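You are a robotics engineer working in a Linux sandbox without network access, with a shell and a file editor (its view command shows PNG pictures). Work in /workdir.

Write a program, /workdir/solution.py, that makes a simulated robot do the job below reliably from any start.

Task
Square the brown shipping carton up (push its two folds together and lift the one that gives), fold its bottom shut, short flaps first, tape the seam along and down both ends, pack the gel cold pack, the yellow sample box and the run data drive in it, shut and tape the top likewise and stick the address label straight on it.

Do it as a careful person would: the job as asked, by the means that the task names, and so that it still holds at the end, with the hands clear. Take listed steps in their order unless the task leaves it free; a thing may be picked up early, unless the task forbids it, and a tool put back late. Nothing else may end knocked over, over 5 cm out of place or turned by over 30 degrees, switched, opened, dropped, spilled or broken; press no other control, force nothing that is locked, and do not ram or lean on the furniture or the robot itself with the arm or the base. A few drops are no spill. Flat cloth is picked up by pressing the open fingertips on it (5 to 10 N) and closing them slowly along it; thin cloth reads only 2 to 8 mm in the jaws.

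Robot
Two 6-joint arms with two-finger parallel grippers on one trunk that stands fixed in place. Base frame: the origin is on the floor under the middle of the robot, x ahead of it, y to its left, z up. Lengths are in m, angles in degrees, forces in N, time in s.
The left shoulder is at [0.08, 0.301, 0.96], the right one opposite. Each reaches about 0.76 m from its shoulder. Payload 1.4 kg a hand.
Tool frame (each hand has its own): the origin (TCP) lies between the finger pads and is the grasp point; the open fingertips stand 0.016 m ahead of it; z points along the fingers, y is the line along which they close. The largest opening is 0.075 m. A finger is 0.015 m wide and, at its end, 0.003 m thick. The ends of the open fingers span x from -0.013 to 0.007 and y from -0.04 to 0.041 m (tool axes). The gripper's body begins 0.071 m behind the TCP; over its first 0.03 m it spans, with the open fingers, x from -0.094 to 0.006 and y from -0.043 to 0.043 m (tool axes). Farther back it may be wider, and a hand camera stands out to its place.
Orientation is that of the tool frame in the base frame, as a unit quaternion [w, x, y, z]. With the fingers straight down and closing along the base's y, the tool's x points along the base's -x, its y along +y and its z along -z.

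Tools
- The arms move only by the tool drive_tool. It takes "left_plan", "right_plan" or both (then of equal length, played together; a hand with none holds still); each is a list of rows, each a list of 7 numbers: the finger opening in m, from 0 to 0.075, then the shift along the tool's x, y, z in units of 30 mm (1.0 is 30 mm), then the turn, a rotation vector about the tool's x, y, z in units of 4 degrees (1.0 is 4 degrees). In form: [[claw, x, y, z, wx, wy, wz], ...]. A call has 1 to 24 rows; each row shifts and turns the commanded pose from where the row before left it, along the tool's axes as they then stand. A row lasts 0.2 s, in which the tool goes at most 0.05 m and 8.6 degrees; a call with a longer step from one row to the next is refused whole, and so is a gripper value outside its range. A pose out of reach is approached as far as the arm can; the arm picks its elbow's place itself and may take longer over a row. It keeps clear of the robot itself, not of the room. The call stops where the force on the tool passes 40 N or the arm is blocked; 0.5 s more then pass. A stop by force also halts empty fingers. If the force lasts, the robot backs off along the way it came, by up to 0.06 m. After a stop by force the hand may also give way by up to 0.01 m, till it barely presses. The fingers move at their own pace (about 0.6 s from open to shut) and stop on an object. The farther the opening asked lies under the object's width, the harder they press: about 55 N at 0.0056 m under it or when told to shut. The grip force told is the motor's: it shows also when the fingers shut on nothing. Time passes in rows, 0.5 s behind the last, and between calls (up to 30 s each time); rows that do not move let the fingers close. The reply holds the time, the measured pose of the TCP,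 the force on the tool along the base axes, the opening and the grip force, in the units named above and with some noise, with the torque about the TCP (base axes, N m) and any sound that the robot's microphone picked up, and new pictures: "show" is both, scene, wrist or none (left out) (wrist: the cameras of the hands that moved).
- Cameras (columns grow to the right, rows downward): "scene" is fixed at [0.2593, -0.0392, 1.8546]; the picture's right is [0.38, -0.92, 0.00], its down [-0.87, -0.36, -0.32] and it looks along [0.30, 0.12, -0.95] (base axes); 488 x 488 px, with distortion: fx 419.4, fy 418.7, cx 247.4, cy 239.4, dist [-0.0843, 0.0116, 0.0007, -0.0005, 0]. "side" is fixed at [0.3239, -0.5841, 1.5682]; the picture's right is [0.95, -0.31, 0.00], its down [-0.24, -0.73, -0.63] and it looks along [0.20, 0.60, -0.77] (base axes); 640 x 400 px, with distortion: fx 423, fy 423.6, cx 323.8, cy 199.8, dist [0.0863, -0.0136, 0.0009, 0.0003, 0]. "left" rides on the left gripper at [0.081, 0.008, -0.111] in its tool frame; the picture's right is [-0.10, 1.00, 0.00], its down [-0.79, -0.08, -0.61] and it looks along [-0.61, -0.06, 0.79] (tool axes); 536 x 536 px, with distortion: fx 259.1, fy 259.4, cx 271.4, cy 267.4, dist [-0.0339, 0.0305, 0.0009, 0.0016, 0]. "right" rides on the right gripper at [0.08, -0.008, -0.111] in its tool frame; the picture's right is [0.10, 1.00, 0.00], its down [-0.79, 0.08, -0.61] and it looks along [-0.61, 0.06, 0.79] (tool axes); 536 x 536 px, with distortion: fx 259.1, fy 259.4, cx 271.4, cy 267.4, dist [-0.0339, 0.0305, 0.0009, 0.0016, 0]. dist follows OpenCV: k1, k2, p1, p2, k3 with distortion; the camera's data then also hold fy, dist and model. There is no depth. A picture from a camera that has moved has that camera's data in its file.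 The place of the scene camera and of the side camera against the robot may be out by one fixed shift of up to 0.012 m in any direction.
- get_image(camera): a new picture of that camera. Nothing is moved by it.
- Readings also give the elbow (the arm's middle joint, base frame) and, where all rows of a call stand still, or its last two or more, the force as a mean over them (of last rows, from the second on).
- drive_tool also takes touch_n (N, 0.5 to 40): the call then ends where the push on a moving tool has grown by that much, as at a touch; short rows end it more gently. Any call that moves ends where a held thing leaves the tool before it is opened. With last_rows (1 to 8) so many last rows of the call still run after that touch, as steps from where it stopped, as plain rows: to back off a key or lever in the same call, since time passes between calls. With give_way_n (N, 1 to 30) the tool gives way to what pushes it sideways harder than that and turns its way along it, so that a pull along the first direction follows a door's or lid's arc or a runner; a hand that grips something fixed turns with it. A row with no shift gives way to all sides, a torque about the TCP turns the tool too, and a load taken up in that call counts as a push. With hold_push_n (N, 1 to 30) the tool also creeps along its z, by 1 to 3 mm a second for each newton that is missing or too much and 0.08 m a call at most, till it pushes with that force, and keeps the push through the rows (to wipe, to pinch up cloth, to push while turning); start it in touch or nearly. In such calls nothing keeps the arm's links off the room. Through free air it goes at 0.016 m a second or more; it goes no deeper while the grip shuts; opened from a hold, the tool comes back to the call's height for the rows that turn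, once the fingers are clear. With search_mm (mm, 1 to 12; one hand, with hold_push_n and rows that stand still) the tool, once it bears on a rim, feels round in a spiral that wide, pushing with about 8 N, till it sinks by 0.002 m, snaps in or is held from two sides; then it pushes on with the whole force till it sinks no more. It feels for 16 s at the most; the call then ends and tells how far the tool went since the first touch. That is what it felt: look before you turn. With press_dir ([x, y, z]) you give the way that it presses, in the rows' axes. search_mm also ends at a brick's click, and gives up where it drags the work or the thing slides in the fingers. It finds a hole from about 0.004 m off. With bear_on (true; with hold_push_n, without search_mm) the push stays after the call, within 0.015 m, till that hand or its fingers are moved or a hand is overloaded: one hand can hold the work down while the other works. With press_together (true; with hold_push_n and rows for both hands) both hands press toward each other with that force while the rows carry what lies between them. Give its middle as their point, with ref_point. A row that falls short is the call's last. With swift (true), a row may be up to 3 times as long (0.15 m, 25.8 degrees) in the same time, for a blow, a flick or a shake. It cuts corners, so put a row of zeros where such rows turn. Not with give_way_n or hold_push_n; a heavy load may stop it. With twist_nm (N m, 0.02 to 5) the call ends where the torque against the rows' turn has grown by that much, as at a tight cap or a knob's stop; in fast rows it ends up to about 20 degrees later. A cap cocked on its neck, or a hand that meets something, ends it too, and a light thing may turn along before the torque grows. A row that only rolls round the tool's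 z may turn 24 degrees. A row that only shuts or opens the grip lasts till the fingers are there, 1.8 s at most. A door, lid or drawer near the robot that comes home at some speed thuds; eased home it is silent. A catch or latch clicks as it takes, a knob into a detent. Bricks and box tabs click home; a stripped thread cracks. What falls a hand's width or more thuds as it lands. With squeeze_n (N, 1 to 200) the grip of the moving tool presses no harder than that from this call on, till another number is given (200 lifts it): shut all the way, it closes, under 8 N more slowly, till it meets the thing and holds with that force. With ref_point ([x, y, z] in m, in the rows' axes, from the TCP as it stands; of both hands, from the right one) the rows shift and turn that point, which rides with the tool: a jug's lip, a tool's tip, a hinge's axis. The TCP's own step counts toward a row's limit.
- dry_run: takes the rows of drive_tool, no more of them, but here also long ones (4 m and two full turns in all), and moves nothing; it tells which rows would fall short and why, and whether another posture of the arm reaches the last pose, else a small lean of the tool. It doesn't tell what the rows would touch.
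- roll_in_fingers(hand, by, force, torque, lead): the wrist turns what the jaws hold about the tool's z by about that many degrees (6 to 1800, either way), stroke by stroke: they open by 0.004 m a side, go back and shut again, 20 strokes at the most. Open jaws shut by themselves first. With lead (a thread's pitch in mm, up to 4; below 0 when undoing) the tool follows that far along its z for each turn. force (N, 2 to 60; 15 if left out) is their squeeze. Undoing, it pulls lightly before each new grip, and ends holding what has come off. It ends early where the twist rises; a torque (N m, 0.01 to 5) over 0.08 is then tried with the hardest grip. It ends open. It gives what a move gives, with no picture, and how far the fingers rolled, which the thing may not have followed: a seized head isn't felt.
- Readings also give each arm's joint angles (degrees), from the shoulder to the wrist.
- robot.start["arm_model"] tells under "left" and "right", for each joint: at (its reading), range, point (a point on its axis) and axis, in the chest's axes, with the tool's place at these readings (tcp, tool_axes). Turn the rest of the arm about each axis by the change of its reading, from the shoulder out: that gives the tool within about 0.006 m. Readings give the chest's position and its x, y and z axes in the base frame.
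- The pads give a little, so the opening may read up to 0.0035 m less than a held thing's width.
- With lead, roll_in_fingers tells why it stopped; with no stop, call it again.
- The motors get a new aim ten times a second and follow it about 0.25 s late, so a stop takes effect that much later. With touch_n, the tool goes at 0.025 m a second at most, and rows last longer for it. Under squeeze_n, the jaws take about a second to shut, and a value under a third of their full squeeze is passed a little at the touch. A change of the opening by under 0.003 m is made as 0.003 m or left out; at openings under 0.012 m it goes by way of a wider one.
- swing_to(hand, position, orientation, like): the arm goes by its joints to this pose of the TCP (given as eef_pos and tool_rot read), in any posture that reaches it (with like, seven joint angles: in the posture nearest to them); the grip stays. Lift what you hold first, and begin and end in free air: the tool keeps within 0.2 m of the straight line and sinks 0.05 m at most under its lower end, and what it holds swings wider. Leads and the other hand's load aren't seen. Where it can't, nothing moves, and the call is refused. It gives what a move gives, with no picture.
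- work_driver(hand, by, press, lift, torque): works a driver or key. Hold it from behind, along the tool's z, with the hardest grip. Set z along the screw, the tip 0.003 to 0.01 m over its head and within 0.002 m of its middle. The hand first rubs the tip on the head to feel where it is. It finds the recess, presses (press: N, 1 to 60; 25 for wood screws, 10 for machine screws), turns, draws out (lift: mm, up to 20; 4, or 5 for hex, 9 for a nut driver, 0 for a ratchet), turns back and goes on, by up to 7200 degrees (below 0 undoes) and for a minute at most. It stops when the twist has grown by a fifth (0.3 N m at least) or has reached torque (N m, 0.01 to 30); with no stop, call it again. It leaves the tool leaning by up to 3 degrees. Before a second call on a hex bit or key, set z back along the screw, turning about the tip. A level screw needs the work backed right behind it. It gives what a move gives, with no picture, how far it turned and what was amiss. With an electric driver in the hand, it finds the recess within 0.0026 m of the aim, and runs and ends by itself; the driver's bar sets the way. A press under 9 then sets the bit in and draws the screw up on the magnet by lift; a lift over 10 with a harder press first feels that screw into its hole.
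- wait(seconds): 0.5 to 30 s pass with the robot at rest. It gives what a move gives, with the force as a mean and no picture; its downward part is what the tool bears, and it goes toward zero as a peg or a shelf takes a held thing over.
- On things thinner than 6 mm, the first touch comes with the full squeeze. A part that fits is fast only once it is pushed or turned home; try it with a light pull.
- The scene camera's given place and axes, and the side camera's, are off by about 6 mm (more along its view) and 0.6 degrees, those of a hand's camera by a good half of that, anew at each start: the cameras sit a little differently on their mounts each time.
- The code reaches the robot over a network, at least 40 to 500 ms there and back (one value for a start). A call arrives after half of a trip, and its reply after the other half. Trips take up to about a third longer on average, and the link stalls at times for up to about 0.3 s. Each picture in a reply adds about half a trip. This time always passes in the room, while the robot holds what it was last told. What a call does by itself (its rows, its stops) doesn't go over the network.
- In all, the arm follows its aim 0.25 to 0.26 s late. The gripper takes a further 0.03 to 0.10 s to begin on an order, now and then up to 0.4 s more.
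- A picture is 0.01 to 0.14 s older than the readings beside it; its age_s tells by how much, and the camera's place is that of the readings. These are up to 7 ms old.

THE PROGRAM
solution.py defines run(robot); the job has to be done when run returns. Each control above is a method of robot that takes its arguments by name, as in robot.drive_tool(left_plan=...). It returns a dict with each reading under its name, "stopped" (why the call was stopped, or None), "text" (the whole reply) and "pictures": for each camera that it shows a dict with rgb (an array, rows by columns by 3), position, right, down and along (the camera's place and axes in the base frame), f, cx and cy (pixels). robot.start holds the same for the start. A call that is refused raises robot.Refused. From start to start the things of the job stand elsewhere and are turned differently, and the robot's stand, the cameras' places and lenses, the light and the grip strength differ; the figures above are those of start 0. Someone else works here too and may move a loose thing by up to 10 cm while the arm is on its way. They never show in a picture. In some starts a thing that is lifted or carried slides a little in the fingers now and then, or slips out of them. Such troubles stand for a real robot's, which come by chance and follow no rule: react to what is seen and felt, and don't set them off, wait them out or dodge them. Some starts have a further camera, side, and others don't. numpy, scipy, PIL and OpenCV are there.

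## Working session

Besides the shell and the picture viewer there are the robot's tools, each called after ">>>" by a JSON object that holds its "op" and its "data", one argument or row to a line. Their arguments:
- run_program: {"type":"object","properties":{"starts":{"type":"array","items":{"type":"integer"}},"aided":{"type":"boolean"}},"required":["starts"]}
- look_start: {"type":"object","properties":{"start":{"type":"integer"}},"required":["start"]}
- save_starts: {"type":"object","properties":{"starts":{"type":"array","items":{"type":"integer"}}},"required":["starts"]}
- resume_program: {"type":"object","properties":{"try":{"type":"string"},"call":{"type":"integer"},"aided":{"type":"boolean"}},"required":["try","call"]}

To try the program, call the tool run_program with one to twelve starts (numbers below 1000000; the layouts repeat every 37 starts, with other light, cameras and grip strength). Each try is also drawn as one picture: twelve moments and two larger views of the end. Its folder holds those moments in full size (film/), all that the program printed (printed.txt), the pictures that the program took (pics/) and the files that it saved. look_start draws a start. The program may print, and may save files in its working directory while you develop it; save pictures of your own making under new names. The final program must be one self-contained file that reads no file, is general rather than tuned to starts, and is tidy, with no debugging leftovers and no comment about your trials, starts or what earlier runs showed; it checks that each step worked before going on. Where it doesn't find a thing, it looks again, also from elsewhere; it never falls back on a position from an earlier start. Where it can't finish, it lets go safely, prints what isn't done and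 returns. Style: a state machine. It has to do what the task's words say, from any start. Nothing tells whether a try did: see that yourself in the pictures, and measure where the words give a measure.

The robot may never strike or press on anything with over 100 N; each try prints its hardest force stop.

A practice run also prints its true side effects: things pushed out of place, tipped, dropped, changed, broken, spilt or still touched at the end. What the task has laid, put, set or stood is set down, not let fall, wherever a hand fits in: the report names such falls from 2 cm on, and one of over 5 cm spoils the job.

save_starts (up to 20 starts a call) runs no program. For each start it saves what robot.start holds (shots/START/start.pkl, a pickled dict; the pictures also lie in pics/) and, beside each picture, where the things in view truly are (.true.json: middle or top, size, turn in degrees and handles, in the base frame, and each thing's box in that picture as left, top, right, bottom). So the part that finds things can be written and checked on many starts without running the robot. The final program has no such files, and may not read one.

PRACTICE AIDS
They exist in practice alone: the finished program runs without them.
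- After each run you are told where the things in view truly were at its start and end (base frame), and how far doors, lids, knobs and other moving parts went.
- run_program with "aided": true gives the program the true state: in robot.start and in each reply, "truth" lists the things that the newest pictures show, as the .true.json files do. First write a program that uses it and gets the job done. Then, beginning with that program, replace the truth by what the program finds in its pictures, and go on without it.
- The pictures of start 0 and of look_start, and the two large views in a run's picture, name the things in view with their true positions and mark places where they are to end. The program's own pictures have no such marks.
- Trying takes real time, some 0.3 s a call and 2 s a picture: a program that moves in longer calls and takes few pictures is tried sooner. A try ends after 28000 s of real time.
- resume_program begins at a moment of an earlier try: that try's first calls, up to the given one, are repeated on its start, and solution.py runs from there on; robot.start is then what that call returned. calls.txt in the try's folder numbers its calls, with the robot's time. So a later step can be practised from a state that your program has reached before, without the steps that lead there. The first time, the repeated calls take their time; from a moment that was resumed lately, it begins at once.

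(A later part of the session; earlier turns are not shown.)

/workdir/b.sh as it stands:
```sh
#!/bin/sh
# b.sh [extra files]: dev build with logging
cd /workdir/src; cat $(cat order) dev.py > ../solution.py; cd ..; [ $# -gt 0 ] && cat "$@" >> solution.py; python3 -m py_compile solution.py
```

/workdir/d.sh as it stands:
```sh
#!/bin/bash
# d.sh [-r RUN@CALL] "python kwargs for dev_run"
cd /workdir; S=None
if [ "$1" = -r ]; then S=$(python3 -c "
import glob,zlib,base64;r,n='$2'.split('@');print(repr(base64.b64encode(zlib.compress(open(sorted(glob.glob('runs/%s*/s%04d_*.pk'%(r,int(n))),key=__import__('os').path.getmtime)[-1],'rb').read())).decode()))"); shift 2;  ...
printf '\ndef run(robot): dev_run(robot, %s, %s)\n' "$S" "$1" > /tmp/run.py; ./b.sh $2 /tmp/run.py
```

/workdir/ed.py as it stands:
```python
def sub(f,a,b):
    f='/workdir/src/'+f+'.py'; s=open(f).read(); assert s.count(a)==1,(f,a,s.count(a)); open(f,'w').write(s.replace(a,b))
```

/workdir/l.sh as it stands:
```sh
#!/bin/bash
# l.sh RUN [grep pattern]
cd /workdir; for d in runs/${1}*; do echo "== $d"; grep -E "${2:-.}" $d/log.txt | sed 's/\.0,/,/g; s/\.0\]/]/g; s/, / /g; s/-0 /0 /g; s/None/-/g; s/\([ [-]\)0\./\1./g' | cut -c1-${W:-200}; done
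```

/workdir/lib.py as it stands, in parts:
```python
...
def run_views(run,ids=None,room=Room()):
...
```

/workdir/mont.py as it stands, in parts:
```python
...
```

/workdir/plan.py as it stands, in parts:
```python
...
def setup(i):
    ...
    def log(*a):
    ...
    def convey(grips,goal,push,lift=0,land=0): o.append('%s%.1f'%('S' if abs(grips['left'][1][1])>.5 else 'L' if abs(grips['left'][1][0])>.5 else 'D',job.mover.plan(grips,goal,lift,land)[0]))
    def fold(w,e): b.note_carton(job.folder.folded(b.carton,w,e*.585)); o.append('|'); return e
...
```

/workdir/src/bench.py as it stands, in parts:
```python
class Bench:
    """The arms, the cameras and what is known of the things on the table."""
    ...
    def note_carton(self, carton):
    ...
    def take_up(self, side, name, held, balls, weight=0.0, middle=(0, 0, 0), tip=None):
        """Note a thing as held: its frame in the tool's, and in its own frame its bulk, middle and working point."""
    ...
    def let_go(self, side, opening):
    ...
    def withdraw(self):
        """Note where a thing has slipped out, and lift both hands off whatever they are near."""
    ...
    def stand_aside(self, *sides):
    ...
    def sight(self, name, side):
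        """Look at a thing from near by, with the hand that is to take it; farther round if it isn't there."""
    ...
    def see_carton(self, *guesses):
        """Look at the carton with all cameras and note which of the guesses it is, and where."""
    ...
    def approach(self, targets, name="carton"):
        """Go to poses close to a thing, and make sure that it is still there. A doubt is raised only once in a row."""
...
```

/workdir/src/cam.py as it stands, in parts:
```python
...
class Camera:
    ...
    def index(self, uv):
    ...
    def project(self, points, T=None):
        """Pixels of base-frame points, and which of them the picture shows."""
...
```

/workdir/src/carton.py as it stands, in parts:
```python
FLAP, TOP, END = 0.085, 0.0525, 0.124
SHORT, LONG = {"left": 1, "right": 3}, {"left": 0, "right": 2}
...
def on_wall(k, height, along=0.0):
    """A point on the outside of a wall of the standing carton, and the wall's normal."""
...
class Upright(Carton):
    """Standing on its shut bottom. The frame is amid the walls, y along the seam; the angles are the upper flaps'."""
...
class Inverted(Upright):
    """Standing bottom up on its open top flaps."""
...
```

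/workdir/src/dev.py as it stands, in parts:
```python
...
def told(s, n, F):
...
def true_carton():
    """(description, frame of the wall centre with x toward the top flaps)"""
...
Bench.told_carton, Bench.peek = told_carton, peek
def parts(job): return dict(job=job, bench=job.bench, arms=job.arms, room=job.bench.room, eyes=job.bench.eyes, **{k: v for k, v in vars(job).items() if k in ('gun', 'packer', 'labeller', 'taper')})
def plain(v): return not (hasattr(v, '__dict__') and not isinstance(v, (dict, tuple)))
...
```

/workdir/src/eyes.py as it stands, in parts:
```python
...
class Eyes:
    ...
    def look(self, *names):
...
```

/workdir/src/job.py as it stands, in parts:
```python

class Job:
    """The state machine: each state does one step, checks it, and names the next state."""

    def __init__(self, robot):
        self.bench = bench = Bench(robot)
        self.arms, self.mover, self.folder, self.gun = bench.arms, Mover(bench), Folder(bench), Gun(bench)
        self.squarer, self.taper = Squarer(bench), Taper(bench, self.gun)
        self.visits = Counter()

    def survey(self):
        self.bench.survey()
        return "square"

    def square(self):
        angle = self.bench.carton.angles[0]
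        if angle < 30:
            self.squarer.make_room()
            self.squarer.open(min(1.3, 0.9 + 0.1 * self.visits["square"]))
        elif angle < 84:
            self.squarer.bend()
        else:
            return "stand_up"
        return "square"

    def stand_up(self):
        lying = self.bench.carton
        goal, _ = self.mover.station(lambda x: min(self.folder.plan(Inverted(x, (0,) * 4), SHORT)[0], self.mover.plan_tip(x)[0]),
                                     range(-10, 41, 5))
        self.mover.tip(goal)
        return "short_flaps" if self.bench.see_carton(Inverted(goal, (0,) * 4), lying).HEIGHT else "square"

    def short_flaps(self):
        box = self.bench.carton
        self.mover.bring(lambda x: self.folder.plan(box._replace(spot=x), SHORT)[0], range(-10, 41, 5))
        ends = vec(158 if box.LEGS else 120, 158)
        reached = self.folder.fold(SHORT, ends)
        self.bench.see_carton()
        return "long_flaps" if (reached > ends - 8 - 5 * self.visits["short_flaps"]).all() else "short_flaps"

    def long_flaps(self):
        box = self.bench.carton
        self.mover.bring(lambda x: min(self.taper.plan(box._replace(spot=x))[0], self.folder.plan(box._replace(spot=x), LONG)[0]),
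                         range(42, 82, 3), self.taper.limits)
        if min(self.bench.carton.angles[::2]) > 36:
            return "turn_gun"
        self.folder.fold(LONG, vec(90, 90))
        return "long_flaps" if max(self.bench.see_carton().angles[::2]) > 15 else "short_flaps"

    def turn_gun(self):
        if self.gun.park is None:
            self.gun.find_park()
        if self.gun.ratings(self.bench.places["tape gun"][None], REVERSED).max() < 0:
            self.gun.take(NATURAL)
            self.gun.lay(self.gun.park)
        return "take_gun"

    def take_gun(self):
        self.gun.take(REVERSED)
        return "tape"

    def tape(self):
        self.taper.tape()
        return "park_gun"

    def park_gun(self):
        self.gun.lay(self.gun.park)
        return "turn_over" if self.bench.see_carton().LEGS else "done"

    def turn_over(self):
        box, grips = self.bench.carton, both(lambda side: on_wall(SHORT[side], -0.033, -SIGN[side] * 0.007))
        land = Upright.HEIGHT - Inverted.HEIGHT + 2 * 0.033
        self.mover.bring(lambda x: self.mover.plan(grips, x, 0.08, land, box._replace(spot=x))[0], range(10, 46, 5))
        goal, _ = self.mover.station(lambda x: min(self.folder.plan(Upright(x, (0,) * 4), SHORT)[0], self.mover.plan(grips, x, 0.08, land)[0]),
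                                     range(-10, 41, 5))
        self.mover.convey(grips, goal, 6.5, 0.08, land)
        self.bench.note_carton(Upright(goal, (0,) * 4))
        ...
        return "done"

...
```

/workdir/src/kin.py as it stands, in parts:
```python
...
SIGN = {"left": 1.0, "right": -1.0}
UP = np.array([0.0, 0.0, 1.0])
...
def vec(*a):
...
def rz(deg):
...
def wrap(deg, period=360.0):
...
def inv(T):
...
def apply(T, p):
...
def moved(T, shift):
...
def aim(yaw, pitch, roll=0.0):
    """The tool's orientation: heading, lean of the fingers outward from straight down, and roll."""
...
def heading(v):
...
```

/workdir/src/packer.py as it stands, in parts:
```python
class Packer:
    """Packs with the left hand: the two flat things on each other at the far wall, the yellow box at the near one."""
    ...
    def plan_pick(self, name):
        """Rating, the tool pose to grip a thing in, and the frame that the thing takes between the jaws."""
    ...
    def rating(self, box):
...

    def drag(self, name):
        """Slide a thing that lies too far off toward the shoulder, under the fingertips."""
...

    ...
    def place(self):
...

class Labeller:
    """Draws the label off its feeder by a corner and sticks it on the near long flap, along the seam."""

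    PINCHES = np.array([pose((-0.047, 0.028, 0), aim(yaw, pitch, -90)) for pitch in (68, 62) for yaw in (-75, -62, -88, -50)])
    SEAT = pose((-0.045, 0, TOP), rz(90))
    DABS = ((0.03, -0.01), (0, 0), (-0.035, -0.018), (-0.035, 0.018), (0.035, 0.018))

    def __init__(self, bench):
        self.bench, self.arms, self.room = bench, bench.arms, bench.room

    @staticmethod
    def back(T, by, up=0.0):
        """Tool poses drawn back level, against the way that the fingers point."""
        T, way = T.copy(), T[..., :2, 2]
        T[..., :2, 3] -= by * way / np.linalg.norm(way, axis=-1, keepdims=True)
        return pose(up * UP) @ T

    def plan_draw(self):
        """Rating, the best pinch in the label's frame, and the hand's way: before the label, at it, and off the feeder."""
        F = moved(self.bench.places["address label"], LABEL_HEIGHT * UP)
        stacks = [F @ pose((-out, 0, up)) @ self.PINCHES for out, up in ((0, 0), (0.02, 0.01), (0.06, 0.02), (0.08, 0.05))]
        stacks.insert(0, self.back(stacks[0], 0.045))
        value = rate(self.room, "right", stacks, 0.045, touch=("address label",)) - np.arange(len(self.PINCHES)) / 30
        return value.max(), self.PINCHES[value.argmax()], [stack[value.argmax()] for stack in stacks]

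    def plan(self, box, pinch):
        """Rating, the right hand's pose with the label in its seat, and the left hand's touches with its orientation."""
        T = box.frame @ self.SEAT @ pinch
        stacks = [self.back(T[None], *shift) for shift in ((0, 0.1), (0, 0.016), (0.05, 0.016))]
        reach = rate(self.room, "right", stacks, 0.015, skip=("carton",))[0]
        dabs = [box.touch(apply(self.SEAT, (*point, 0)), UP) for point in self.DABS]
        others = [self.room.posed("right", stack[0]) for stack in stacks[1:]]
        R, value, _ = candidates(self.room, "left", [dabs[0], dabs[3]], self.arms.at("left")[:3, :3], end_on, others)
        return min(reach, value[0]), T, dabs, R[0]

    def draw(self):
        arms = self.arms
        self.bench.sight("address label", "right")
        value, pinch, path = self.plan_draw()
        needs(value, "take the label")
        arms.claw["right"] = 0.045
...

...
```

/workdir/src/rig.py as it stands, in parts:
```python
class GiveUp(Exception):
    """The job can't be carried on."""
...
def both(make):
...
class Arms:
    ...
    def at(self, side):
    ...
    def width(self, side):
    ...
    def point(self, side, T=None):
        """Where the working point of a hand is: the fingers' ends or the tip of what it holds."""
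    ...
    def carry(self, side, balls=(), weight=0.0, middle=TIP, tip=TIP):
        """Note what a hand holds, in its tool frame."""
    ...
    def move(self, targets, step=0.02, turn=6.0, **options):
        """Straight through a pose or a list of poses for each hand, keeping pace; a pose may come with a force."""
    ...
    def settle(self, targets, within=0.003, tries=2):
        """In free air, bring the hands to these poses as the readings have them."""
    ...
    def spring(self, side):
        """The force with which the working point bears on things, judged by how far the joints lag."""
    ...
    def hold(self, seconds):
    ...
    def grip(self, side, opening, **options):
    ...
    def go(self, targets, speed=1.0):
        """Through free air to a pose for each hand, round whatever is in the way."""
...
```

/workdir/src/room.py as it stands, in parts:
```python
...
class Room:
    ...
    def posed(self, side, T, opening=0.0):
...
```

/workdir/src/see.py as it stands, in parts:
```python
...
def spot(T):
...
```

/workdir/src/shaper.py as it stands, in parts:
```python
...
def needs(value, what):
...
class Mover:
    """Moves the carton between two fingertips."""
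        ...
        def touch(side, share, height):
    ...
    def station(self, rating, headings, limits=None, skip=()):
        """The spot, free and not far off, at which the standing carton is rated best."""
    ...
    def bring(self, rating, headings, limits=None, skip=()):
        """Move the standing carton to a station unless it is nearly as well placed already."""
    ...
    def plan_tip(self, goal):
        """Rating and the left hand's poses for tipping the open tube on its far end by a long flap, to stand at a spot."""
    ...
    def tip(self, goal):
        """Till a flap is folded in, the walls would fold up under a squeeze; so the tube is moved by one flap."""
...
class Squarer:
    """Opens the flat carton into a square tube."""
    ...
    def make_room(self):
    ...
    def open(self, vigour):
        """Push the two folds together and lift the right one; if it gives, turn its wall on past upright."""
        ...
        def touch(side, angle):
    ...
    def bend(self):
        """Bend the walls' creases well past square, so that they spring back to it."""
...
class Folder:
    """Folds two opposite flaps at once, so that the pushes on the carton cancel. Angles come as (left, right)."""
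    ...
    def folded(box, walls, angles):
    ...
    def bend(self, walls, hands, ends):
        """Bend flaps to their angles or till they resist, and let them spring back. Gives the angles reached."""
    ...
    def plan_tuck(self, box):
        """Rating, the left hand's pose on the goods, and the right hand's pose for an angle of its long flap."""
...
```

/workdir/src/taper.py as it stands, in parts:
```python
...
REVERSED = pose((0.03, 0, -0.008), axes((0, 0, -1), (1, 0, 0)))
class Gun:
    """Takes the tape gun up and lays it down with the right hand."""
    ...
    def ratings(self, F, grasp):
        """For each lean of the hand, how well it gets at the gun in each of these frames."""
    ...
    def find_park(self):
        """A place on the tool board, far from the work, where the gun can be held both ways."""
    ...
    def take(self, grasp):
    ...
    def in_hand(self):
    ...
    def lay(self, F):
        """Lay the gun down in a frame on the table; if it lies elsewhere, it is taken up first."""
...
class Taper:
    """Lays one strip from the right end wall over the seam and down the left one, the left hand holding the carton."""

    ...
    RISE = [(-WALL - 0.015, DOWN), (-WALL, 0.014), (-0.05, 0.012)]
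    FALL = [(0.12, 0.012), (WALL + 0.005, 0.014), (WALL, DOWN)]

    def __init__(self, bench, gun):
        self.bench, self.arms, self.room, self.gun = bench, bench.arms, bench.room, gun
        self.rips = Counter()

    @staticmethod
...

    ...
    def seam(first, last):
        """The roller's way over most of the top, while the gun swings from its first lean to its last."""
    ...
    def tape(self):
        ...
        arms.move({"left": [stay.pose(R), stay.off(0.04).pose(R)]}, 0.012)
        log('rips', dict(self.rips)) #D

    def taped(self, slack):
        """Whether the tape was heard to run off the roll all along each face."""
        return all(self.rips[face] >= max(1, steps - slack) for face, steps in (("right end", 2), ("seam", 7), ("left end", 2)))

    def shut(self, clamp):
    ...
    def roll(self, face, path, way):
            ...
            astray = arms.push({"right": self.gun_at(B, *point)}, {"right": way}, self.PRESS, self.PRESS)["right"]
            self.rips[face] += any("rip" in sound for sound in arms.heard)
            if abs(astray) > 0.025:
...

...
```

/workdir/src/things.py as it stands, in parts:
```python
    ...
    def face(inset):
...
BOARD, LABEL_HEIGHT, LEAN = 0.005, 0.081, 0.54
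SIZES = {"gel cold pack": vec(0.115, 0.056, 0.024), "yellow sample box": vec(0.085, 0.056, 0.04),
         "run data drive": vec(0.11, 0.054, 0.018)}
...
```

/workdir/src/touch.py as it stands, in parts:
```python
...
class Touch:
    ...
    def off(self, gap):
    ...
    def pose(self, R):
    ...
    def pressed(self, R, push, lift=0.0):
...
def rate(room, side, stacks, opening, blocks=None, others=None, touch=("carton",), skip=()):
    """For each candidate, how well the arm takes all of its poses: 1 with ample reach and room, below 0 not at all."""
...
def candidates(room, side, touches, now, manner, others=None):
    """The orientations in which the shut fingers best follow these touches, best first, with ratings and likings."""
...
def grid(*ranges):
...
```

```bash
cd /workdir && cat > /tmp/e.py <<'EOF'
from ed import sub
s=open('/workdir/src/packer.py').read()
s=s[:s.index('class Labeller')]+'''class Labeller:
    """Lifts the label off its feeder by a corner and sticks it on the near long flap, along the seam."""

    OPTIONS = grid((-75, -62, -88, -50, 62, 50, 75), (68, 60, 52))
    PINCHES = np.array([pose((-0.047, -0.028 * np.sign(yaw), 0), aim(yaw, pitch, 90 * np.sign(yaw))) for yaw, pitch in OPTIONS])
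    DABS = ((0.025, 0), (-0.035, 0.018), (-0.035, -0.018), (0.035, -0.018), (0.035, 0.018), (0, 0))

    def __init__(self, bench):
        self.bench, self.arms, self.room = bench, bench.arms, bench.room

    @staticmethod
    def back(T, by, up=0.0):
        """Tool poses drawn back level, against the way that the fingers point."""
        T, way = T.copy(), T[..., :2, 2]
        T[..., :2, 3] -= by * way / np.linalg.norm(way, axis=-1, keepdims=True)
        return pose(up * UP) @ T

    def plan_draw(self):
        """Rating, the best pinch in the label's frame, and the hand's way: before the label, at it, and off the feeder."""
        F, (yaw, pitch) = moved(self.bench.places["address label"], LABEL_HEIGHT * UP), self.OPTIONS.T
        stacks = [F @ pose((-out, 0, up)) @ self.PINCHES for out, up in ((0, 0), (0.01, 0.02), (0.01, 0.05), (0.01, 0.1))]
        stacks.insert(0, self.back(stacks[0], 0.04))
        value = rate(self.room, "right", stacks, 0.045, touch=("address label",))
        i = np.argmax(np.minimum(value, 0.3) + pitch / 80 - (yaw > 0) / 10 - np.abs(np.abs(yaw) - 70) / 500)
        return value[i], self.PINCHES[i], [stack[i] for stack in stacks]

    def plan(self, box, pinch):
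        """Rating, the right hand's pose with the label in its seat, and the left hand's touches with its orientation."""
        seat = pose((-0.045, 0, TOP), rz(90 * np.sign(pinch[1, 3])))
        T = box.frame @ seat @ pinch
        stacks = [self.back(T[None], *shift) for shift in ((0, 0.1), (0, 0.008), (0.05, 0.016))]
        reach = rate(self.room, "right", stacks, 0.015, skip=("carton",))[0]
        dabs = [box.touch(apply(seat, (*point, 0)), UP) for point in self.DABS]
        others = [self.room.posed("right", stacks[i][0]) for i in (1, 2, 2, 2)]
        R, value, _ = candidates(self.room, "left", dabs[:4], self.arms.at("left")[:3, :3], end_on, others)
        return min(reach, value[0]), T, dabs, R[0]

    def draw(self):
        arms = self.arms
        self.bench.sight("address label", "right")
        value, pinch, path = self.plan_draw()
        needs(value, "take the label")
        arms.claw["right"] = 0.045
        self.bench.approach({"right": path[0]}, "address label")
        arms.settle({"right": path[0]})
        arms.settle({"right": path[1]})
        arms.grip("right", 0.0, squeeze_n=30)
        arms.hold(0.5)
        self.told('pinched') #D
        for T in path[2:]:
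            arms.move({"right": T}, 0.008)
            self.told('out') #D
        self.bench.take_up("right", "label", inv(pinch), [(x, 0, z, 0.04) for x, z in ((-0.02, -0.015), (0.015, -0.035))])

    def stick(self):
        arms = self.arms
        value, T, dabs, R = self.plan(self.bench.carton, inv(self.bench.held["right"][1]))
        needs(value, "stick the label on")
        arms.claw["left"] = 0.0
        self.bench.approach({"right": self.back(T, 0, 0.1)})
        arms.settle({"right": self.back(T, 0, 0.1)})
        self.told('over') #D
        arms.move({"right": self.back(T, 0, 0.008)}, 0.008)
        self.told('low') #D
        arms.carry("right")
        arms.go({"left": dabs[0].off(0.03).pose(R)}, 0.7)
        arms.move({"left": [dabs[0].pose(R), dabs[0].pressed(R, 8)]}, 0.008)
        self.told('pressed') #D
        self.bench.let_go("right", 0.015)
        arms.move({"right": [self.back(T, 0.01, 0.014), self.back(T, 0.05, 0.016)]}, 0.008)
        self.told('left') #D
        presses = [[dab.off(0.02).pose(R), dab.pose(R), *[dab.pressed(R, 8)] * 3, dab.pose(R), dab.off(0.02).pose(R)] for dab in dabs]
        arms.move({"left": sum(presses, [])[5:]}, 0.012)
        self.told('dabbed') #D
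'''
open('/workdir/src/packer.py','w').write(s)
open('/workdir/src/job.py','w').write('''

class Job:
    """The state machine: each state does one step, checks it, and names the next state."""

    def __init__(self, robot):
        self.bench = bench = Bench(robot)
        self.arms, self.mover, self.folder, self.gun = bench.arms, Mover(bench), Folder(bench), Gun(bench)
        self.squarer, self.taper, self.packer, self.labeller = Squarer(bench), Taper(bench, self.gun), Packer(bench), Labeller(bench)
        self.visits, self.broken_off = Counter(), None

    def survey(self):
        self.bench.survey()
        return "square"

    def square(self):
        angle = self.bench.carton.angles[0]
        if angle < 30:
            self.squarer.make_room()
            self.squarer.open(min(1.3, 0.9 + 0.1 * self.visits["square"]))
        elif angle < 84:
            self.squarer.bend()
        else:
            return "stand_up"
        return "square"

    def stand_up(self):
        lying = self.bench.carton
        goal, _ = self.mover.station(lambda x: min(self.folder.plan(Inverted(x, (0,) * 4), SHORT)[0], self.mover.plan_tip(x)[0]),
                                     range(-10, 41, 5))
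        self.mover.tip(goal)
        return "short_flaps" if self.bench.see_carton(Inverted(goal, (0,) * 4), lying).HEIGHT else "square"

    def short_flaps(self):
        box = self.bench.carton
        self.mover.bring(lambda x: self.folder.plan(box._replace(spot=x), SHORT)[0], range(-10, 41, 5))
        ends = vec(158 if box.LEGS else 120, 158)
        reached = self.folder.fold(SHORT, ends)
        self.bench.see_carton()
        if (reached < ends - 8 - 5 * self.visits["short_flaps"]).any():
            return "short_flaps"
        return "long_flaps" if box.LEGS else "tuck"

    def tuck(self):
        box = self.bench.carton
        self.mover.bring(lambda x: self.folder.plan_tuck(box._replace(spot=x))[0], range(10, 82, 5))
        self.folder.tuck()
        return "long_flaps" if self.bench.see_carton().angles[LONG["right"]] > 10 else "tuck"

    def long_flaps(self):
        box = self.bench.carton
        self.mover.bring(lambda x: min(self.taper.plan(box._replace(spot=x))[0], self.folder.plan(box._replace(spot=x), LONG)[0]),
                         range(42, 82, 3), self.taper.limits)
        if min(self.bench.carton.angles[::2]) > 36:
            return "turn_gun"
        self.folder.fold(LONG, vec(90, 90))
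        return "long_flaps" if max(self.bench.see_carton().angles[::2]) > 15 else "short_flaps"

    def turn_gun(self):
        if self.gun.park is None:
            self.gun.find_park()
        if self.gun.ratings(self.bench.places["tape gun"][None], REVERSED).max() < 0:
            self.gun.lay(self.gun.park)
        return "take_gun"

    def take_gun(self):
        self.gun.take(REVERSED)
        return "tape"

    def tape(self):
        if not self.gun.in_hand():
            return "turn_gun"
        if self.visits["tape"] > 1 and self.taper.plan(self.bench.carton)[0] < -0.1:
            self.gun.lay(self.gun.park)
            return "long_flaps"
        return "park_gun" if self.taper.tape() else "tape"

    def park_gun(self):
        self.gun.lay(self.gun.park)
        box = self.bench.see_carton()
        if min(box.angles[::2]) < 70:
            return "long_flaps"
        self.visits.clear()
        return "turn_over" if box.LEGS else "take_label"

    def turn_over(self):
        box, grips = self.bench.carton, both(lambda side: on_wall(SHORT[side], -0.033, -SIGN[side] * 0.007))
        land = Upright.HEIGHT - Inverted.HEIGHT + 2 * 0.033
        self.mover.bring(lambda x: self.mover.plan(grips, x, 0.08, land, box._replace(spot=x))[0], range(10, 46, 5))
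        goal, _ = self.mover.station(lambda x: min(self.packer.rating(Upright(x, (0,) * 4)), self.mover.plan(grips, x, 0.08, land)[0]),
                                     range(-10, 41, 5))
        self.mover.convey(grips, goal, 6.5, 0.08, land)
        self.bench.note_carton(Upright(goal, (0,) * 4))
        return "turn_over" if self.bench.see_carton(self.bench.carton, box).LEGS else "pack"

    def pack(self):
        box, packer = self.bench.carton, self.packer
        if "left" not in self.bench.held:
            self.mover.bring(lambda x: packer.rating(box._replace(spot=x)), range(-10, 41, 5))
            self.bench.stand_aside("right")
            if not packer.fetch():
                return "pack"
        packer.place()
        self.visits.clear()
        return "pack" if len(packer.packed) < len(SIZES) else "short_flaps"

    def take_label(self):
        box, pinch = self.bench.carton, self.labeller.plan_draw()[1]
        self.mover.bring(lambda x: self.labeller.plan(box._replace(spot=x), pinch)[0], range(10, 82, 5))
        self.labeller.draw()
        return "stick_label"

    def stick_label(self):
        self.labeller.stick()
        return "tidy"

    def tidy(self):
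        self.bench.stand_aside("left")
        self.gun.lay(self.gun.home)
        self.bench.stand_aside("right")
        return "done"

    def recover(self):
        self.bench.withdraw()
        if self.bench.carton is not None:
            self.bench.see_carton()
        return self.broken_off

    def step(self, state):
        self.visits[state] += 1
        if self.visits[state] > 8:
            raise GiveUp("the step %s didn't succeed" % state)
        try:
            return getattr(self, state)()
        except Again as reason:
            log('!! again', str(reason)); DEV['again'] -= 1 #D
            if DEV['again'] < 0: raise #D
            if state != "recover":
                self.broken_off = state
            return "recover"
''')
sub('packer', """    def drag(self, name):""", """    def fetch(self):
        \"\"\"Take the next thing that is within reach; if none is, draw the nearest one closer. True if one is held.\"\"\"
        name = max((name for name in SIZES if name not in self.packed), key=lambda name: min(self.plan_pick(name)[0], 0.2))
        self.bench.sight(name, "left")
        within_reach = self.plan_pick(name)[0] > 0.15
        (self.pick if within_reach else self.drag)(name)
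        return within_reach

    def drag(self, name):""")
sub('taper', """        log('rips', dict(self.rips)) #D

    def taped(self, slack):
        \"\"\"Whether the tape was heard to run off the roll all along each face.\"\"\"
        return all(self.rips[face] >= max(1, steps - slack) for face, steps in (("right end", 2), ("seam", 7), ("left end", 2)))
""", """        log('rips', dict(self.rips)) #D
        self.passes[box.LEGS] += 1
        return self.passes[box.LEGS] == 3 or all(self.rips[box.LEGS, face] >= steps for face, steps in self.HEARD.items())
""")
sub('taper', "        self.rips = Counter()\n", "        self.rips, self.passes = Counter(), Counter()\n")
sub('taper', "            self.rips[face] +=", "            self.rips[self.bench.carton.LEGS, face] +=")
sub('taper', "(WALL, DOWN)]\n", "(WALL, DOWN)]\n    HEARD = {\"right end\": 2, \"seam\": 7, \"left end\": 2}\n")
sub('taper', "    def tape(self):\n", "    def tape(self):\n        \"\"\"One pass. True once the tape has been heard to run off the roll all along each face.\"\"\"\n")
sub('dev', "def parts(job)", """def told_item(s, n):
    b = s.bench; b.eyes.look('left', 'scene'); t = DEV['T'][n]; B = b.carton.frame
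    log('item', n[:6], 'p%d' % DEV['pic'], (apply(inv(B), t['centre']) * 1000).round(), 'yaw', round(wrap(t['yaw'] - b.carton.spot[2] - 90, 180)), 'tilt', t.get('tilt'), t.get('foot_top_z'), 'tcp', (apply(inv(B), s.arms.at('left')[:3, 3]) * 1000).round(), s.arms.spring('left').round(), DEV['n'] - DEV['fresh'][n], *true_carton()[:2])
def told_label(s, tag):
    b = s.bench; b.eyes.look('right', b.eyes.fixed[-1]); t = DEV['T']['address label']; B = b.carton.frame if tag not in ('pinched', 'out') else b.places['address label']
    log('label', tag, 'p%d' % DEV['pic'], (apply(inv(B), t['centre']) * 1000).round(), 'yaw', round(wrap(t['yaw'] - heading(B[:3, 0]), 90)), 'tilt', t.get('tilt'), 'tcp', (apply(inv(B), s.arms.at('right')[:3, 3]) * 1000).round(), s.arms.width('right'), s.arms.spring('right').round(), DEV['n'] - DEV['fresh']['address label'])
Packer.told, Labeller.told = told_item, told_label
def parts(job)""")
EOF
PYTHONPATH=. python3 /tmp/e.py && cat > /tmp/a.py <<'EOF'
exec(open('plan.py').read().split('def one')[0])
job=setup(4); t0=time.time()
for h in (-10,10,25,40,55):
    print(h)
    for x in (.34,.38,.42,.46,.50): print(' ',x,' '.join('%5.1f'%job.packer.rating(Upright(vec(x,y,h),(0,)*4)) for y in np.arange(-.1,.25,.05)),' | ',' '.join('%5.1f'%job.folder.plan(Upright(vec(x,y,h),(0,)*4),SHORT)[0] for y in np.arange(-.1,.2,.05)),' | ',' '.join('%5.1f'%job.folder.plan_tuck(Upright(vec(x,y,h),(0,70,0,90)))[0] for y in np.arange(-.1,.2,.05)))
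print(time.time()-t0)
EOF
./p /tmp/a.py
```

```text
-10
  0.34   0.7   0.9   0.7   0.9   0.9   0.9   0.9  |    1.8   1.5   2.0   2.1   2.0   1.7   1.0  |   -0.4   0.7   0.7   0.7   0.7   0.7   0.6
  0.38   0.2   0.7   0.9   0.9   0.9   0.9   0.9  |    1.8   2.0   2.0   2.0   2.0   1.6   1.3  |   -2.0   0.0   0.7   0.7   0.7   0.8   0.7
  0.42  -2.3   0.1   0.8   0.9   0.9   0.9   0.9  |    2.0   1.4   2.1   2.0   2.0   1.4   1.3  |   -3.8  -1.9  -0.2   0.6   0.7   0.7   0.7
  0.46  -1.4   0.6   0.8   0.7   0.9   0.9   0.9  |    1.9   1.9   2.0   2.0   2.0   1.3   0.7  |   -5.6  -3.8  -2.2  -0.8  -0.0   0.2   0.2
  0.5  -3.4   0.1   0.6   0.7   0.7   0.7   0.7  |    1.9   1.9   2.0   2.0   2.0   0.7   0.2  |   -7.6  -5.9  -4.3  -3.0  -2.0  -1.2  -1.0
10
  0.34   0.4   0.9   0.9   0.9   0.9   0.9   0.9  |    1.8   2.0   2.0   2.0   2.0   2.0   2.0  |    0.6   0.6   0.7   0.5   0.5   0.5   0.5
  0.38  -1.2   0.9   0.9   0.7   0.9   0.9   0.9  |    2.0   2.0   2.0   2.0   2.1   2.0   2.0  |   -0.8   0.6   0.7   0.7   0.7   0.5   0.5
  0.42  -2.5   0.2   0.9   0.9   0.7   0.9   0.9  |    2.0   2.0   2.0   2.1   2.0   2.0   2.0  |   -2.5  -0.6   0.6   0.6   0.7   0.7   0.7
  0.46  -3.4  -1.2   0.1   0.7   0.9   0.7   0.9  |    2.0   2.0   2.1   2.0   2.0   1.5   1.4  |   -4.4  -2.5  -0.9   0.4   0.6   0.6   0.7
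  0.5  -3.6  -3.4  -1.2   0.1   0.7   0.9   0.9  |    1.9   2.0   2.0   2.0   2.0   1.4  -0.0  |   -6.3  -4.6  -3.0  -1.8  -0.7   0.0   0.2
25
  0.34   0.4   0.9   0.9   0.9   0.9   0.9   0.9  |    1.1   1.1   1.6   1.3   1.5   1.9   1.3  |    0.3   0.5   0.5   0.6   0.6   0.6   0.5
  0.38  -1.1   0.9   0.9   0.9   0.8   0.9   0.9  |    0.3   1.2   1.3   2.1   2.0   2.0   2.0  |    0.0   0.5   0.5   0.6   0.6   0.6   0.6
  0.42  -2.5   0.2   0.9   0.7   0.7   0.9   0.9  |    0.9   0.9   2.1   2.1   2.0   2.0   1.2  |   -1.7   0.3   0.6   0.5   0.6   0.6   0.6
  0.46  -3.4  -2.5   0.2   0.9   0.9   0.9   0.7  |    0.9   0.9   1.2   2.1   2.1   2.1   0.9  |   -3.5  -1.7  -0.0   0.6   0.6   0.6   0.6
  0.5  -5.4  -3.4  -2.5   0.2   0.7   0.9   0.9  |    0.2   0.8   0.9   0.8   0.8   1.1   0.2  |   -5.4  -3.7  -2.1  -0.8   0.2   0.6   0.6
40
  0.34   0.1   0.6   0.9   0.9   0.9   0.7   0.7  |    0.5   0.4   0.6   1.2   0.4   1.6   1.4  |    0.3   0.5   0.5   0.6   0.6   0.6   0.6
  0.38  -1.4   0.9   0.9   0.9   0.9   0.9   0.9  |   -0.0   0.5   0.1   0.4   1.2   0.4   0.4  |    0.5   0.6   0.5   0.6   0.6   0.6   0.6
  0.42  -2.7  -1.1   0.9   0.9   0.9   0.9   0.9  |   -0.0  -0.0  -0.0   0.6   0.6   0.6   0.6  |   -1.0   0.6   0.6   0.6   0.6   0.6   0.6
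  0.46  -3.4  -2.5   0.2   0.9   0.7   0.7   0.7  |   -0.5  -0.0  -0.0  -0.0  -0.0  -0.0  -0.0  |   -2.8  -0.9   0.6   0.6   0.6   0.6   0.6
  0.5  -6.8  -3.4  -2.5   0.1   0.7   0.9   0.9  |   -0.9  -0.7  -0.7  -0.7  -1.3  -1.4  -1.3  |   -4.6  -2.9  -1.3   0.0   0.6   0.6   0.6
55
  0.34   0.5   0.9   0.9   0.9   0.9   0.9   0.9  |   -0.1  -0.1  -0.1  -0.1  -0.1  -0.6  -0.5  |    0.5   0.6   0.5   0.5   0.6   0.6   0.6
  0.38  -1.1   0.6   0.6   0.9   0.9   0.9   0.9  |   -0.6  -0.3  -0.1  -0.1  -0.1  -0.3  -1.2  |    0.5   0.6   0.6   0.6   0.6   0.6   0.6
  0.42  -2.5  -0.4   0.9   0.9   0.9   0.9   0.9  |   -0.9  -0.6  -0.6  -0.9  -1.1  -1.1  -1.3  |   -0.5   0.5   0.6   0.6   0.6   0.6   0.6
  0.46  -3.4  -2.5  -1.1   0.7   0.9   0.9   0.9  |   -1.1  -1.1  -1.1  -1.3  -1.3  -1.4  -1.7  |   -2.2  -0.3   0.6   0.6   0.6   0.6   0.6
  0.5  -7.6  -3.4  -2.5  -1.1   0.4   0.9   0.7  |   -1.5  -1.5  -1.4  -1.4  -1.3  -1.2  -1.0  |   -4.1  -2.2  -0.6   0.6   0.6   0.6   0.6
20.48745584487915
```

```bash
cd /workdir && cat > /tmp/e.py <<'EOF'
from ed import sub
sub('job', "min(self.packer.rating(Upright(x, (0,) * 4)), self.mover.plan(grips, x, 0.08, land)[0]),\n                                     range(-10, 41, 5))", "min(self.handy(x), self.mover.plan(grips, x, 0.08, land)[0]), range(-10, 41, 5))")
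sub('job', """        box, packer = self.bench.carton, self.packer
        if "left" not in self.bench.held:
            self.mover.bring(lambda x: packer.rating(box._replace(spot=x)), range(-10, 41, 5))
""", """        packer = self.packer
        if "left" not in self.bench.held:
            self.mover.bring(self.handy, range(-10, 41, 5))
""")
sub('job', """    def turn_over(self):""", """    def handy(self, x):
        \"\"\"How well the open carton stands at a spot for being packed and for its first folds.\"\"\"
        box = Upright(x, (0,) * 4)
        return min(self.packer.rating(box), self.folder.plan(box, SHORT)[0], 1.5 * self.folder.plan_tuck(self.folder.folded(box, SHORT, 90))[0])

    def turn_over(self):""")
EOF
PYTHONPATH=. python3 /tmp/e.py && ./d.sh -r 070@367 "peek=('pack','tuck','short_flaps','long_flaps'), stop=('turn_gun',)" && echo ok
```

```text
ok
```

>>> {"op": "resume_program", "data": {
  "try": "070_start4",
  "call": 367,
  "aided": true
}}

```text
start 4: the program ran to its end; ended at 976 s after 153 calls; force stops 0; side effects: none; picture: runs/071_start4/film.png
truly, at the start (base frame, m): brown shipping carton middle [0.413, 0.067, 0.742], turned -55.0 degrees; gel cold pack middle [0.467, 0.517, 0.757], turned -168.0 degrees; brown shipping carton inside top [0.376, 0.041, 0.828], turned -55.0 degrees; yellow sample box middle [0.476, 0.425, 0.765], turned -171.0 degrees; run data drive middle [0.485, 0.333, 0.754], turned -175.0 degrees; address label middle [0.399, -0.475, 0.821], turned -84.0 degrees; brown shipping carton front bottom flap middle [0.336, 0.013, 0.742], turned to 0.0 degrees (shut 90.0, open 0.0); brown shipping carton left bottom flap middle [0.319, 0.044, 0.749], turned to 0.0 degrees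 (shut 90.0, open 0.0); brown shipping carton back bottom flap middle [0.434, -0.126, 0.752], turned to 0.0 degrees (shut 90.0, open 0.0); outgoing goods board middle [0.476, 0.425, 0.742], turned -174.0 degrees; brown shipping carton left top flap middle [0.466, 0.148, 0.749], turned to 0.0 degrees (shut 90.0, open 0.0); brown shipping carton left wall middle [0.392, 0.096, 0.749], turned to 2.0 degrees (shut 90.0, open 0.0); brown shipping carton front top flap middle [0.489, 0.121, 0.742], turned to 0.0 degrees (shut 90.0, open 0.0); brown shipping carton back wall middle [0.511, -0.072, 0.752], turned to 178.0 degrees (shut 90.0, open 0.0); blue tape gun middle [0.427, -0.317, 0.774], turned 16.0 degrees; brown shipping carton back top flap middle [0.587, -0.018, 0.752], turned to 0.0 degrees (shut 90.0, open 0.0)
truly, at the end (base frame, m): brown shipping carton middle [0.458, 0.027, 0.792], turned -66.0 degrees; gel cold pack middle [0.467, 0.517, 0.757], turned -168.0 degrees; yellow sample box middle [0.476, 0.425, 0.765], turned -171.0 degrees; run data drive middle [0.485, 0.333, 0.754], turned -175.0 degrees; address label middle [0.399, -0.475, 0.821], turned -84.0 degrees; brown shipping carton left top flap middle [0.331, 0.099, 0.882], turned to 1.4 degrees (shut 90.0, open 0.0); brown shipping carton back top flap middle [0.303, -0.049, 0.886], turned to 1.2 degrees (shut 90.0, open 0.0); brown shipping carton left wall middle [0.331, 0.1, 0.792], turned to 87.7 degrees (shut 90.0, open 0.0); brown shipping carton right top flap middle [0.43, -0.122, 0.882], turned to 0.7 degrees (shut 90.0, open 0.0); brown shipping carton back wall middle [0.302, -0.05, 0.792], turned to 92.3 degrees (shut 90.0, open 0.0); brown shipping carton front top flap middle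 [0.458, 0.026, 0.886], turned to 0.6 degrees (shut 90.0, open 0.0); brown shipping carton right wall middle [0.43, -0.123, 0.792], turned to 87.7 degrees (shut 90.0, open 0.0); brown shipping carton back bottom flap middle [0.342, -0.032, 0.742], turned to 90.0 degrees (shut 90.0, open 0.0); brown shipping carton right bottom flap middle [0.411, -0.084, 0.745], turned to 89.8 degrees (shut 90.0, open 0.0); brown shipping carton front bottom flap middle [0.419, 0.009, 0.742], turned to 90.0 degrees (shut 90.0, open 0.0)
truly, parts that move: brown shipping carton front bottom flap turns from 90 (shut) to 0 (open) degrees: 0 at the start, 0 to 90.3 on the way, 90 at the end; brown shipping carton left bottom flap turns from 90 (shut) to 0 (open) degrees: 0 at the start, 0 to 90 on the way, 90 at the end; brown shipping carton back bottom flap turns from 90 (shut) to 0 (open) degrees: 0 at the start, 0 to 90.3 on the way, 90 at the end; brown shipping carton left top flap turns from 90 (shut) to 0 (open) degrees: 0 at the start, 0 to 1.4 on the way, 1.4 at the end; brown shipping carton left wall turns from 90 (shut) to 0 (open) degrees: 2 at the start, 2 to 87.8 on the way, 87.7 at the end; brown shipping carton front top flap turns from 90 (shut) to 0 (open) degrees: 0 at the start, 0 to 0.6 on the way, 0.6 at the end; brown shipping carton back wall turns from 90 (shut) to 0 (open) degrees: 178 at the start, 92.2 to 178 on the way, 92.3 at the end; brown shipping carton back top flap turns from 90 (shut) to 0 (open) degrees: 0 at the start, 0 to 2 on the way, 1.2 at the end
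```

```bash
cd /workdir; W=190 ./l.sh 071 | head -32; ./l.sh 071 | tail -4
```

```text
== runs/071_start4
STATE turn_over #367 sim 642 real 0 cpu 1
station [.37 -.09 45] 1.0
station [.38 -.03 30] .791
rating move the carton .896
glance carton p162 .893 .907
SEE p166 Inverted [.404 -.015 27.035] [93 82 91 83] .8 | in [.403 -.013 .748 28] tilt 90 wall 88 b [90 90 90 90] t [0 0 1 1]
STATE turn_over #387 sim 690 real 87 cpu 10
station [.4 -.02 25] 1.0
station [.4 -.01 30] .835
rating move the carton 1.0
glance carton p170 .895 .902
SEE p174 Inverted [.388 -.012 26.958] [90 82 90 81] .81 | in [.403 -.013 .748 28] tilt 90 wall 88 b [- 90 90 90] t [1 0 1 1]
STATE turn_over #407 sim 735 real 162 cpu 12
station [.39 -.01 25] 1.0
station [.38 -.01 25] .854
rating move the carton 1.0
glance carton p178 .898 .907
SEE p182 Inverted [.382 -.007 24.061] [91 82 90 80] .85 | in [.403 -.013 .748 28] tilt 90 wall 88 b [- 90 90 90] t [1 0 1 1]
STATE turn_over #427 sim 778 real 234 cpu 14
station [.38 -.01 25] 1.0
station [.38 -.01 25] .854
rating move the carton 1.0
glance carton p186 .882 .892
SEE p190 Inverted [.381 -.009 24.134] [92 81 91 80] .86 | in [.403 -.013 .748 28] tilt 90 wall 88 b [- 90 90 90] t [1 0 1 1]
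STATE turn_over #446 sim 818 real 315 cpu 15
station [.38 -.01 25] 1.0
station [.38 -.01 25] .854
rating move the carton 1.0
glance carton p194 .886 .888
SEE p198 Inverted [.38 -.009 24.92] [91 82 90 81] .83 | in [.403 -.013 .748 28] tilt 90 wall 88 b [- 90 90 90] t [1 0 1 1]
STATE turn_over #465 sim 858 real 384 cpu 16
  File "solution.py" line 2143 in step
    raise GiveUp("the step %s didn't succeed" % state)
<run_path>.GiveUp: the step turn_over didn't succeed
END turn_over #520 real 589
```

```bash
cd /workdir && sed -n 1,86p src/cam.py; cat > /tmp/a.py <<'EOF'
from lib import *
def stripe(views, F):
    P = apply(F, np.array([[(x, y, TOP) for y in np.linspace(-0.1, 0.1, 21)] for x in (-0.04, -0.012, 0.012, 0.04)]))
    o=[]
    for v in views:
        uv, seen = v.project(P); c = np.log(v.rgb[v.index(uv)] + 10.); s = (c[..., 0] - c[..., 2])[:, seen.all(0)]
        d = np.minimum(s[1] - s[0], s[2] - s[3])
        o.append('%s n%d %.2f %.2f' % (v.name, len(d), np.median(d) if len(d) else 0, (d>.1).mean() if len(d) else 0))
    return o
print(stripe(run_views('070', range(155,159)), Inverted(vec(.368,-.095,43.3),(90,)*4).frame))
print(stripe(run_views('071', range(163,167)), Inverted(vec(.404,-.015,27),(90,)*4).frame))
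print(stripe(run_views('071', range(171,175)), Inverted(vec(.388,-.012,27),(90,)*4).frame))
EOF
./p /tmp/a.py; python3 mont.py v/a.png 4 0.6 runs/070*/p15[5-8]*.png runs/071*/p16[3-6]*.png
```

```text
# Each colour as ramps over hue, saturation and value: none, full from, full to, none.
ANY_HUE = (-2, -1, 361, 362)
COLOURS = {
    "card": ((19, 25, 44, 50), (0.19, 0.28, 2, 3), (0.08, 0.18, 2, 3)),
    "lit card": ((21, 27, 45, 52), (0.17, 0.26, 0.56, 0.66), (0.35, 0.62, 2, 3)),
    "orange": ((17, 24, 42, 48), (0.42, 0.6, 2, 3), (0.15, 0.3, 2, 3)),
    "yellow": ((37, 44, 64, 72), (0.18, 0.42, 2, 3), (0.15, 0.3, 2, 3)),
    "blue": ((192, 203, 228, 240), (0.22, 0.42, 2, 3), (0.1, 0.2, 2, 3)),
    "white": (ANY_HUE, (-1, 0, 0.18, 0.3), (0.45, 0.8, 2, 3)),
    "paper": (ANY_HUE, (-1, 0, 0.22, 0.32), (0.3, 0.6, 2, 3)),
    "grey": (ANY_HUE, (-1, 0, 0.24, 0.34), (0.14, 0.28, 0.74, 0.9)),
    "dark": (ANY_HUE, (-1, 0, 0.25, 0.4), (-1, 0, 0.25, 0.8)),
    "plain": (ANY_HUE, (-1, 0, 0.2, 0.3), (-1, 0, 2, 3)),
}


def likeness(rgb, colour):
    """How much each pixel looks like a named colour, from 0 to 1."""
    hue, saturation, value = cv2.split(cv2.cvtColor(rgb.astype(np.float32) / 255, cv2.COLOR_RGB2HSV))
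    channels = hue, saturation * 1.5 * value / (value + 0.47), value
    return np.prod([np.interp(c, ramp, (0, 1, 1, 0)) for c, ramp in zip(channels, COLOURS[colour])], 0)


class Camera:
    """A picture with its lens and its place in the base frame."""

    def __init__(self, pic, name=None, joints=None):
        self.name, self.joints, self.rgb = name, joints, np.asarray(pic["rgb"])
        self.h, self.w = self.rgb.shape[:2]
        u, _, vt = np.linalg.svd(np.column_stack([pic["right"], pic["down"], pic["along"]]).astype(float))
        self.T = self.given = pose(np.asarray(pic["position"], float), u @ vt)
        self.K = np.array([[pic["f"], 0, pic["cx"]], [0, pic.get("fy", pic["f"]), pic["cy"]], [0, 0, 1.0]])
        self.dist = np.asarray(pic.get("dist", np.zeros(5)), float)
        self.clear = np.ones((self.h, self.w), bool)
        self.maps = {}

    def place(self, mount, faults=None):
        """Where the camera truly is, by its seat on its mount and, on a hand, by the faults of the arm."""
        T = self.given @ nudge(mount)
        return fk(self.name, self.joints, faults) @ inv(fk(self.name, self.joints, AS_READ)) @ T if self.name in SIDES else T

    def hide(self, centres, radii):
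        """Mark the pixels in which these balls stand."""
        rays = self.rays(np.stack(np.meshgrid(np.arange(1.5, self.w, 4), np.arange(1.5, self.h, 4)), -1))
        to = centres - self.T[:3, 3]
        square = (to * to).sum(1) - radii ** 2
        covered = (rays @ to[square > 0].T > np.sqrt(square[square > 0])).any(-1)
        self.clear &= cv2.resize(covered.astype(np.uint8), (self.w, self.h)) == 0

    def like(self, colour):
        if colour not in self.maps:
            self.maps[colour] = cv2.GaussianBlur(likeness(self.rgb, colour), (0, 0), 0.8)
        return self.maps[colour]

    def index(self, uv):
        return np.clip(uv[..., 1] + 0.5, 0, self.h - 1).astype(int), np.clip(uv[..., 0] + 0.5, 0, self.w - 1).astype(int)

    def project(self, points, T=None):
        """Pixels of base-frame points, and which of them the picture shows."""
        p = apply(inv(self.T if T is None else T), points)
        z = np.maximum(p[..., 2], 1e-4)
        x, y = np.clip(p[..., 0] / z, -3, 3), np.clip(p[..., 1] / z, -3, 3)
        k1, k2, p1, p2, k3 = self.dist
        r2 = x * x + y * y
        gain = 1 + r2 * (k1 + r2 * (k2 + r2 * k3))
        u = self.K[0, 0] * (x * gain + 2 * p1 * x * y + p2 * (r2 + 2 * x * x)) + self.K[0, 2]
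        v = self.K[1, 1] * (y * gain + p1 * (r2 + 2 * y * y) + 2 * p2 * x * y) + self.K[1, 2]
        widest = 1.5 * (self.w ** 2 + self.h ** 2) / (2 * self.K[0, 0]) ** 2
        inside = (p[..., 2] > 0.01) & (r2 < widest) & (u >= 0) & (v >= 0) & (u <= self.w - 1) & (v <= self.h - 1)
        uv = np.clip(np.stack([u, v], -1), -3000, 3000)
        return uv, inside & self.clear[self.index(uv)]

    def rays(self, pixels):
        pixels = np.asarray(pixels, float)
        n = cv2.undistortPoints(pixels.reshape(-1, 1, 2), self.K, self.dist).reshape(pixels.shape)
        d = np.insert(n, 2, 1, axis=-1) @ self.T[:3, :3].T
        return d / np.linalg.norm(d, axis=-1, keepdims=True)

    def cover(self, polygons, T=None):
        """Which pixels these convex polygons fill."""
        mask = np.zeros((self.h, self.w), np.uint8)
        for corners in self.project(polygons, T)[0]:
            cv2.fillConvexPoly(mask, np.round(corners * 8).astype(np.int32), 1, shift=3)
        return mask > 0
['left n17 0.58 1.00', 'right n0 0.00 0.00', 'scene n18 0.04 0.11', 'side n21 0.19 1.00']
['left n11 -0.00 0.27', 'right n21 -0.04 0.00', 'scene n21 -0.01 0.00', 'side n21 0.03 0.00']
['left n21 -0.04 0.14', 'right n16 -0.07 0.00', 'scene n21 -0.03 0.05', 'side n21 0.01 0.05']
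```

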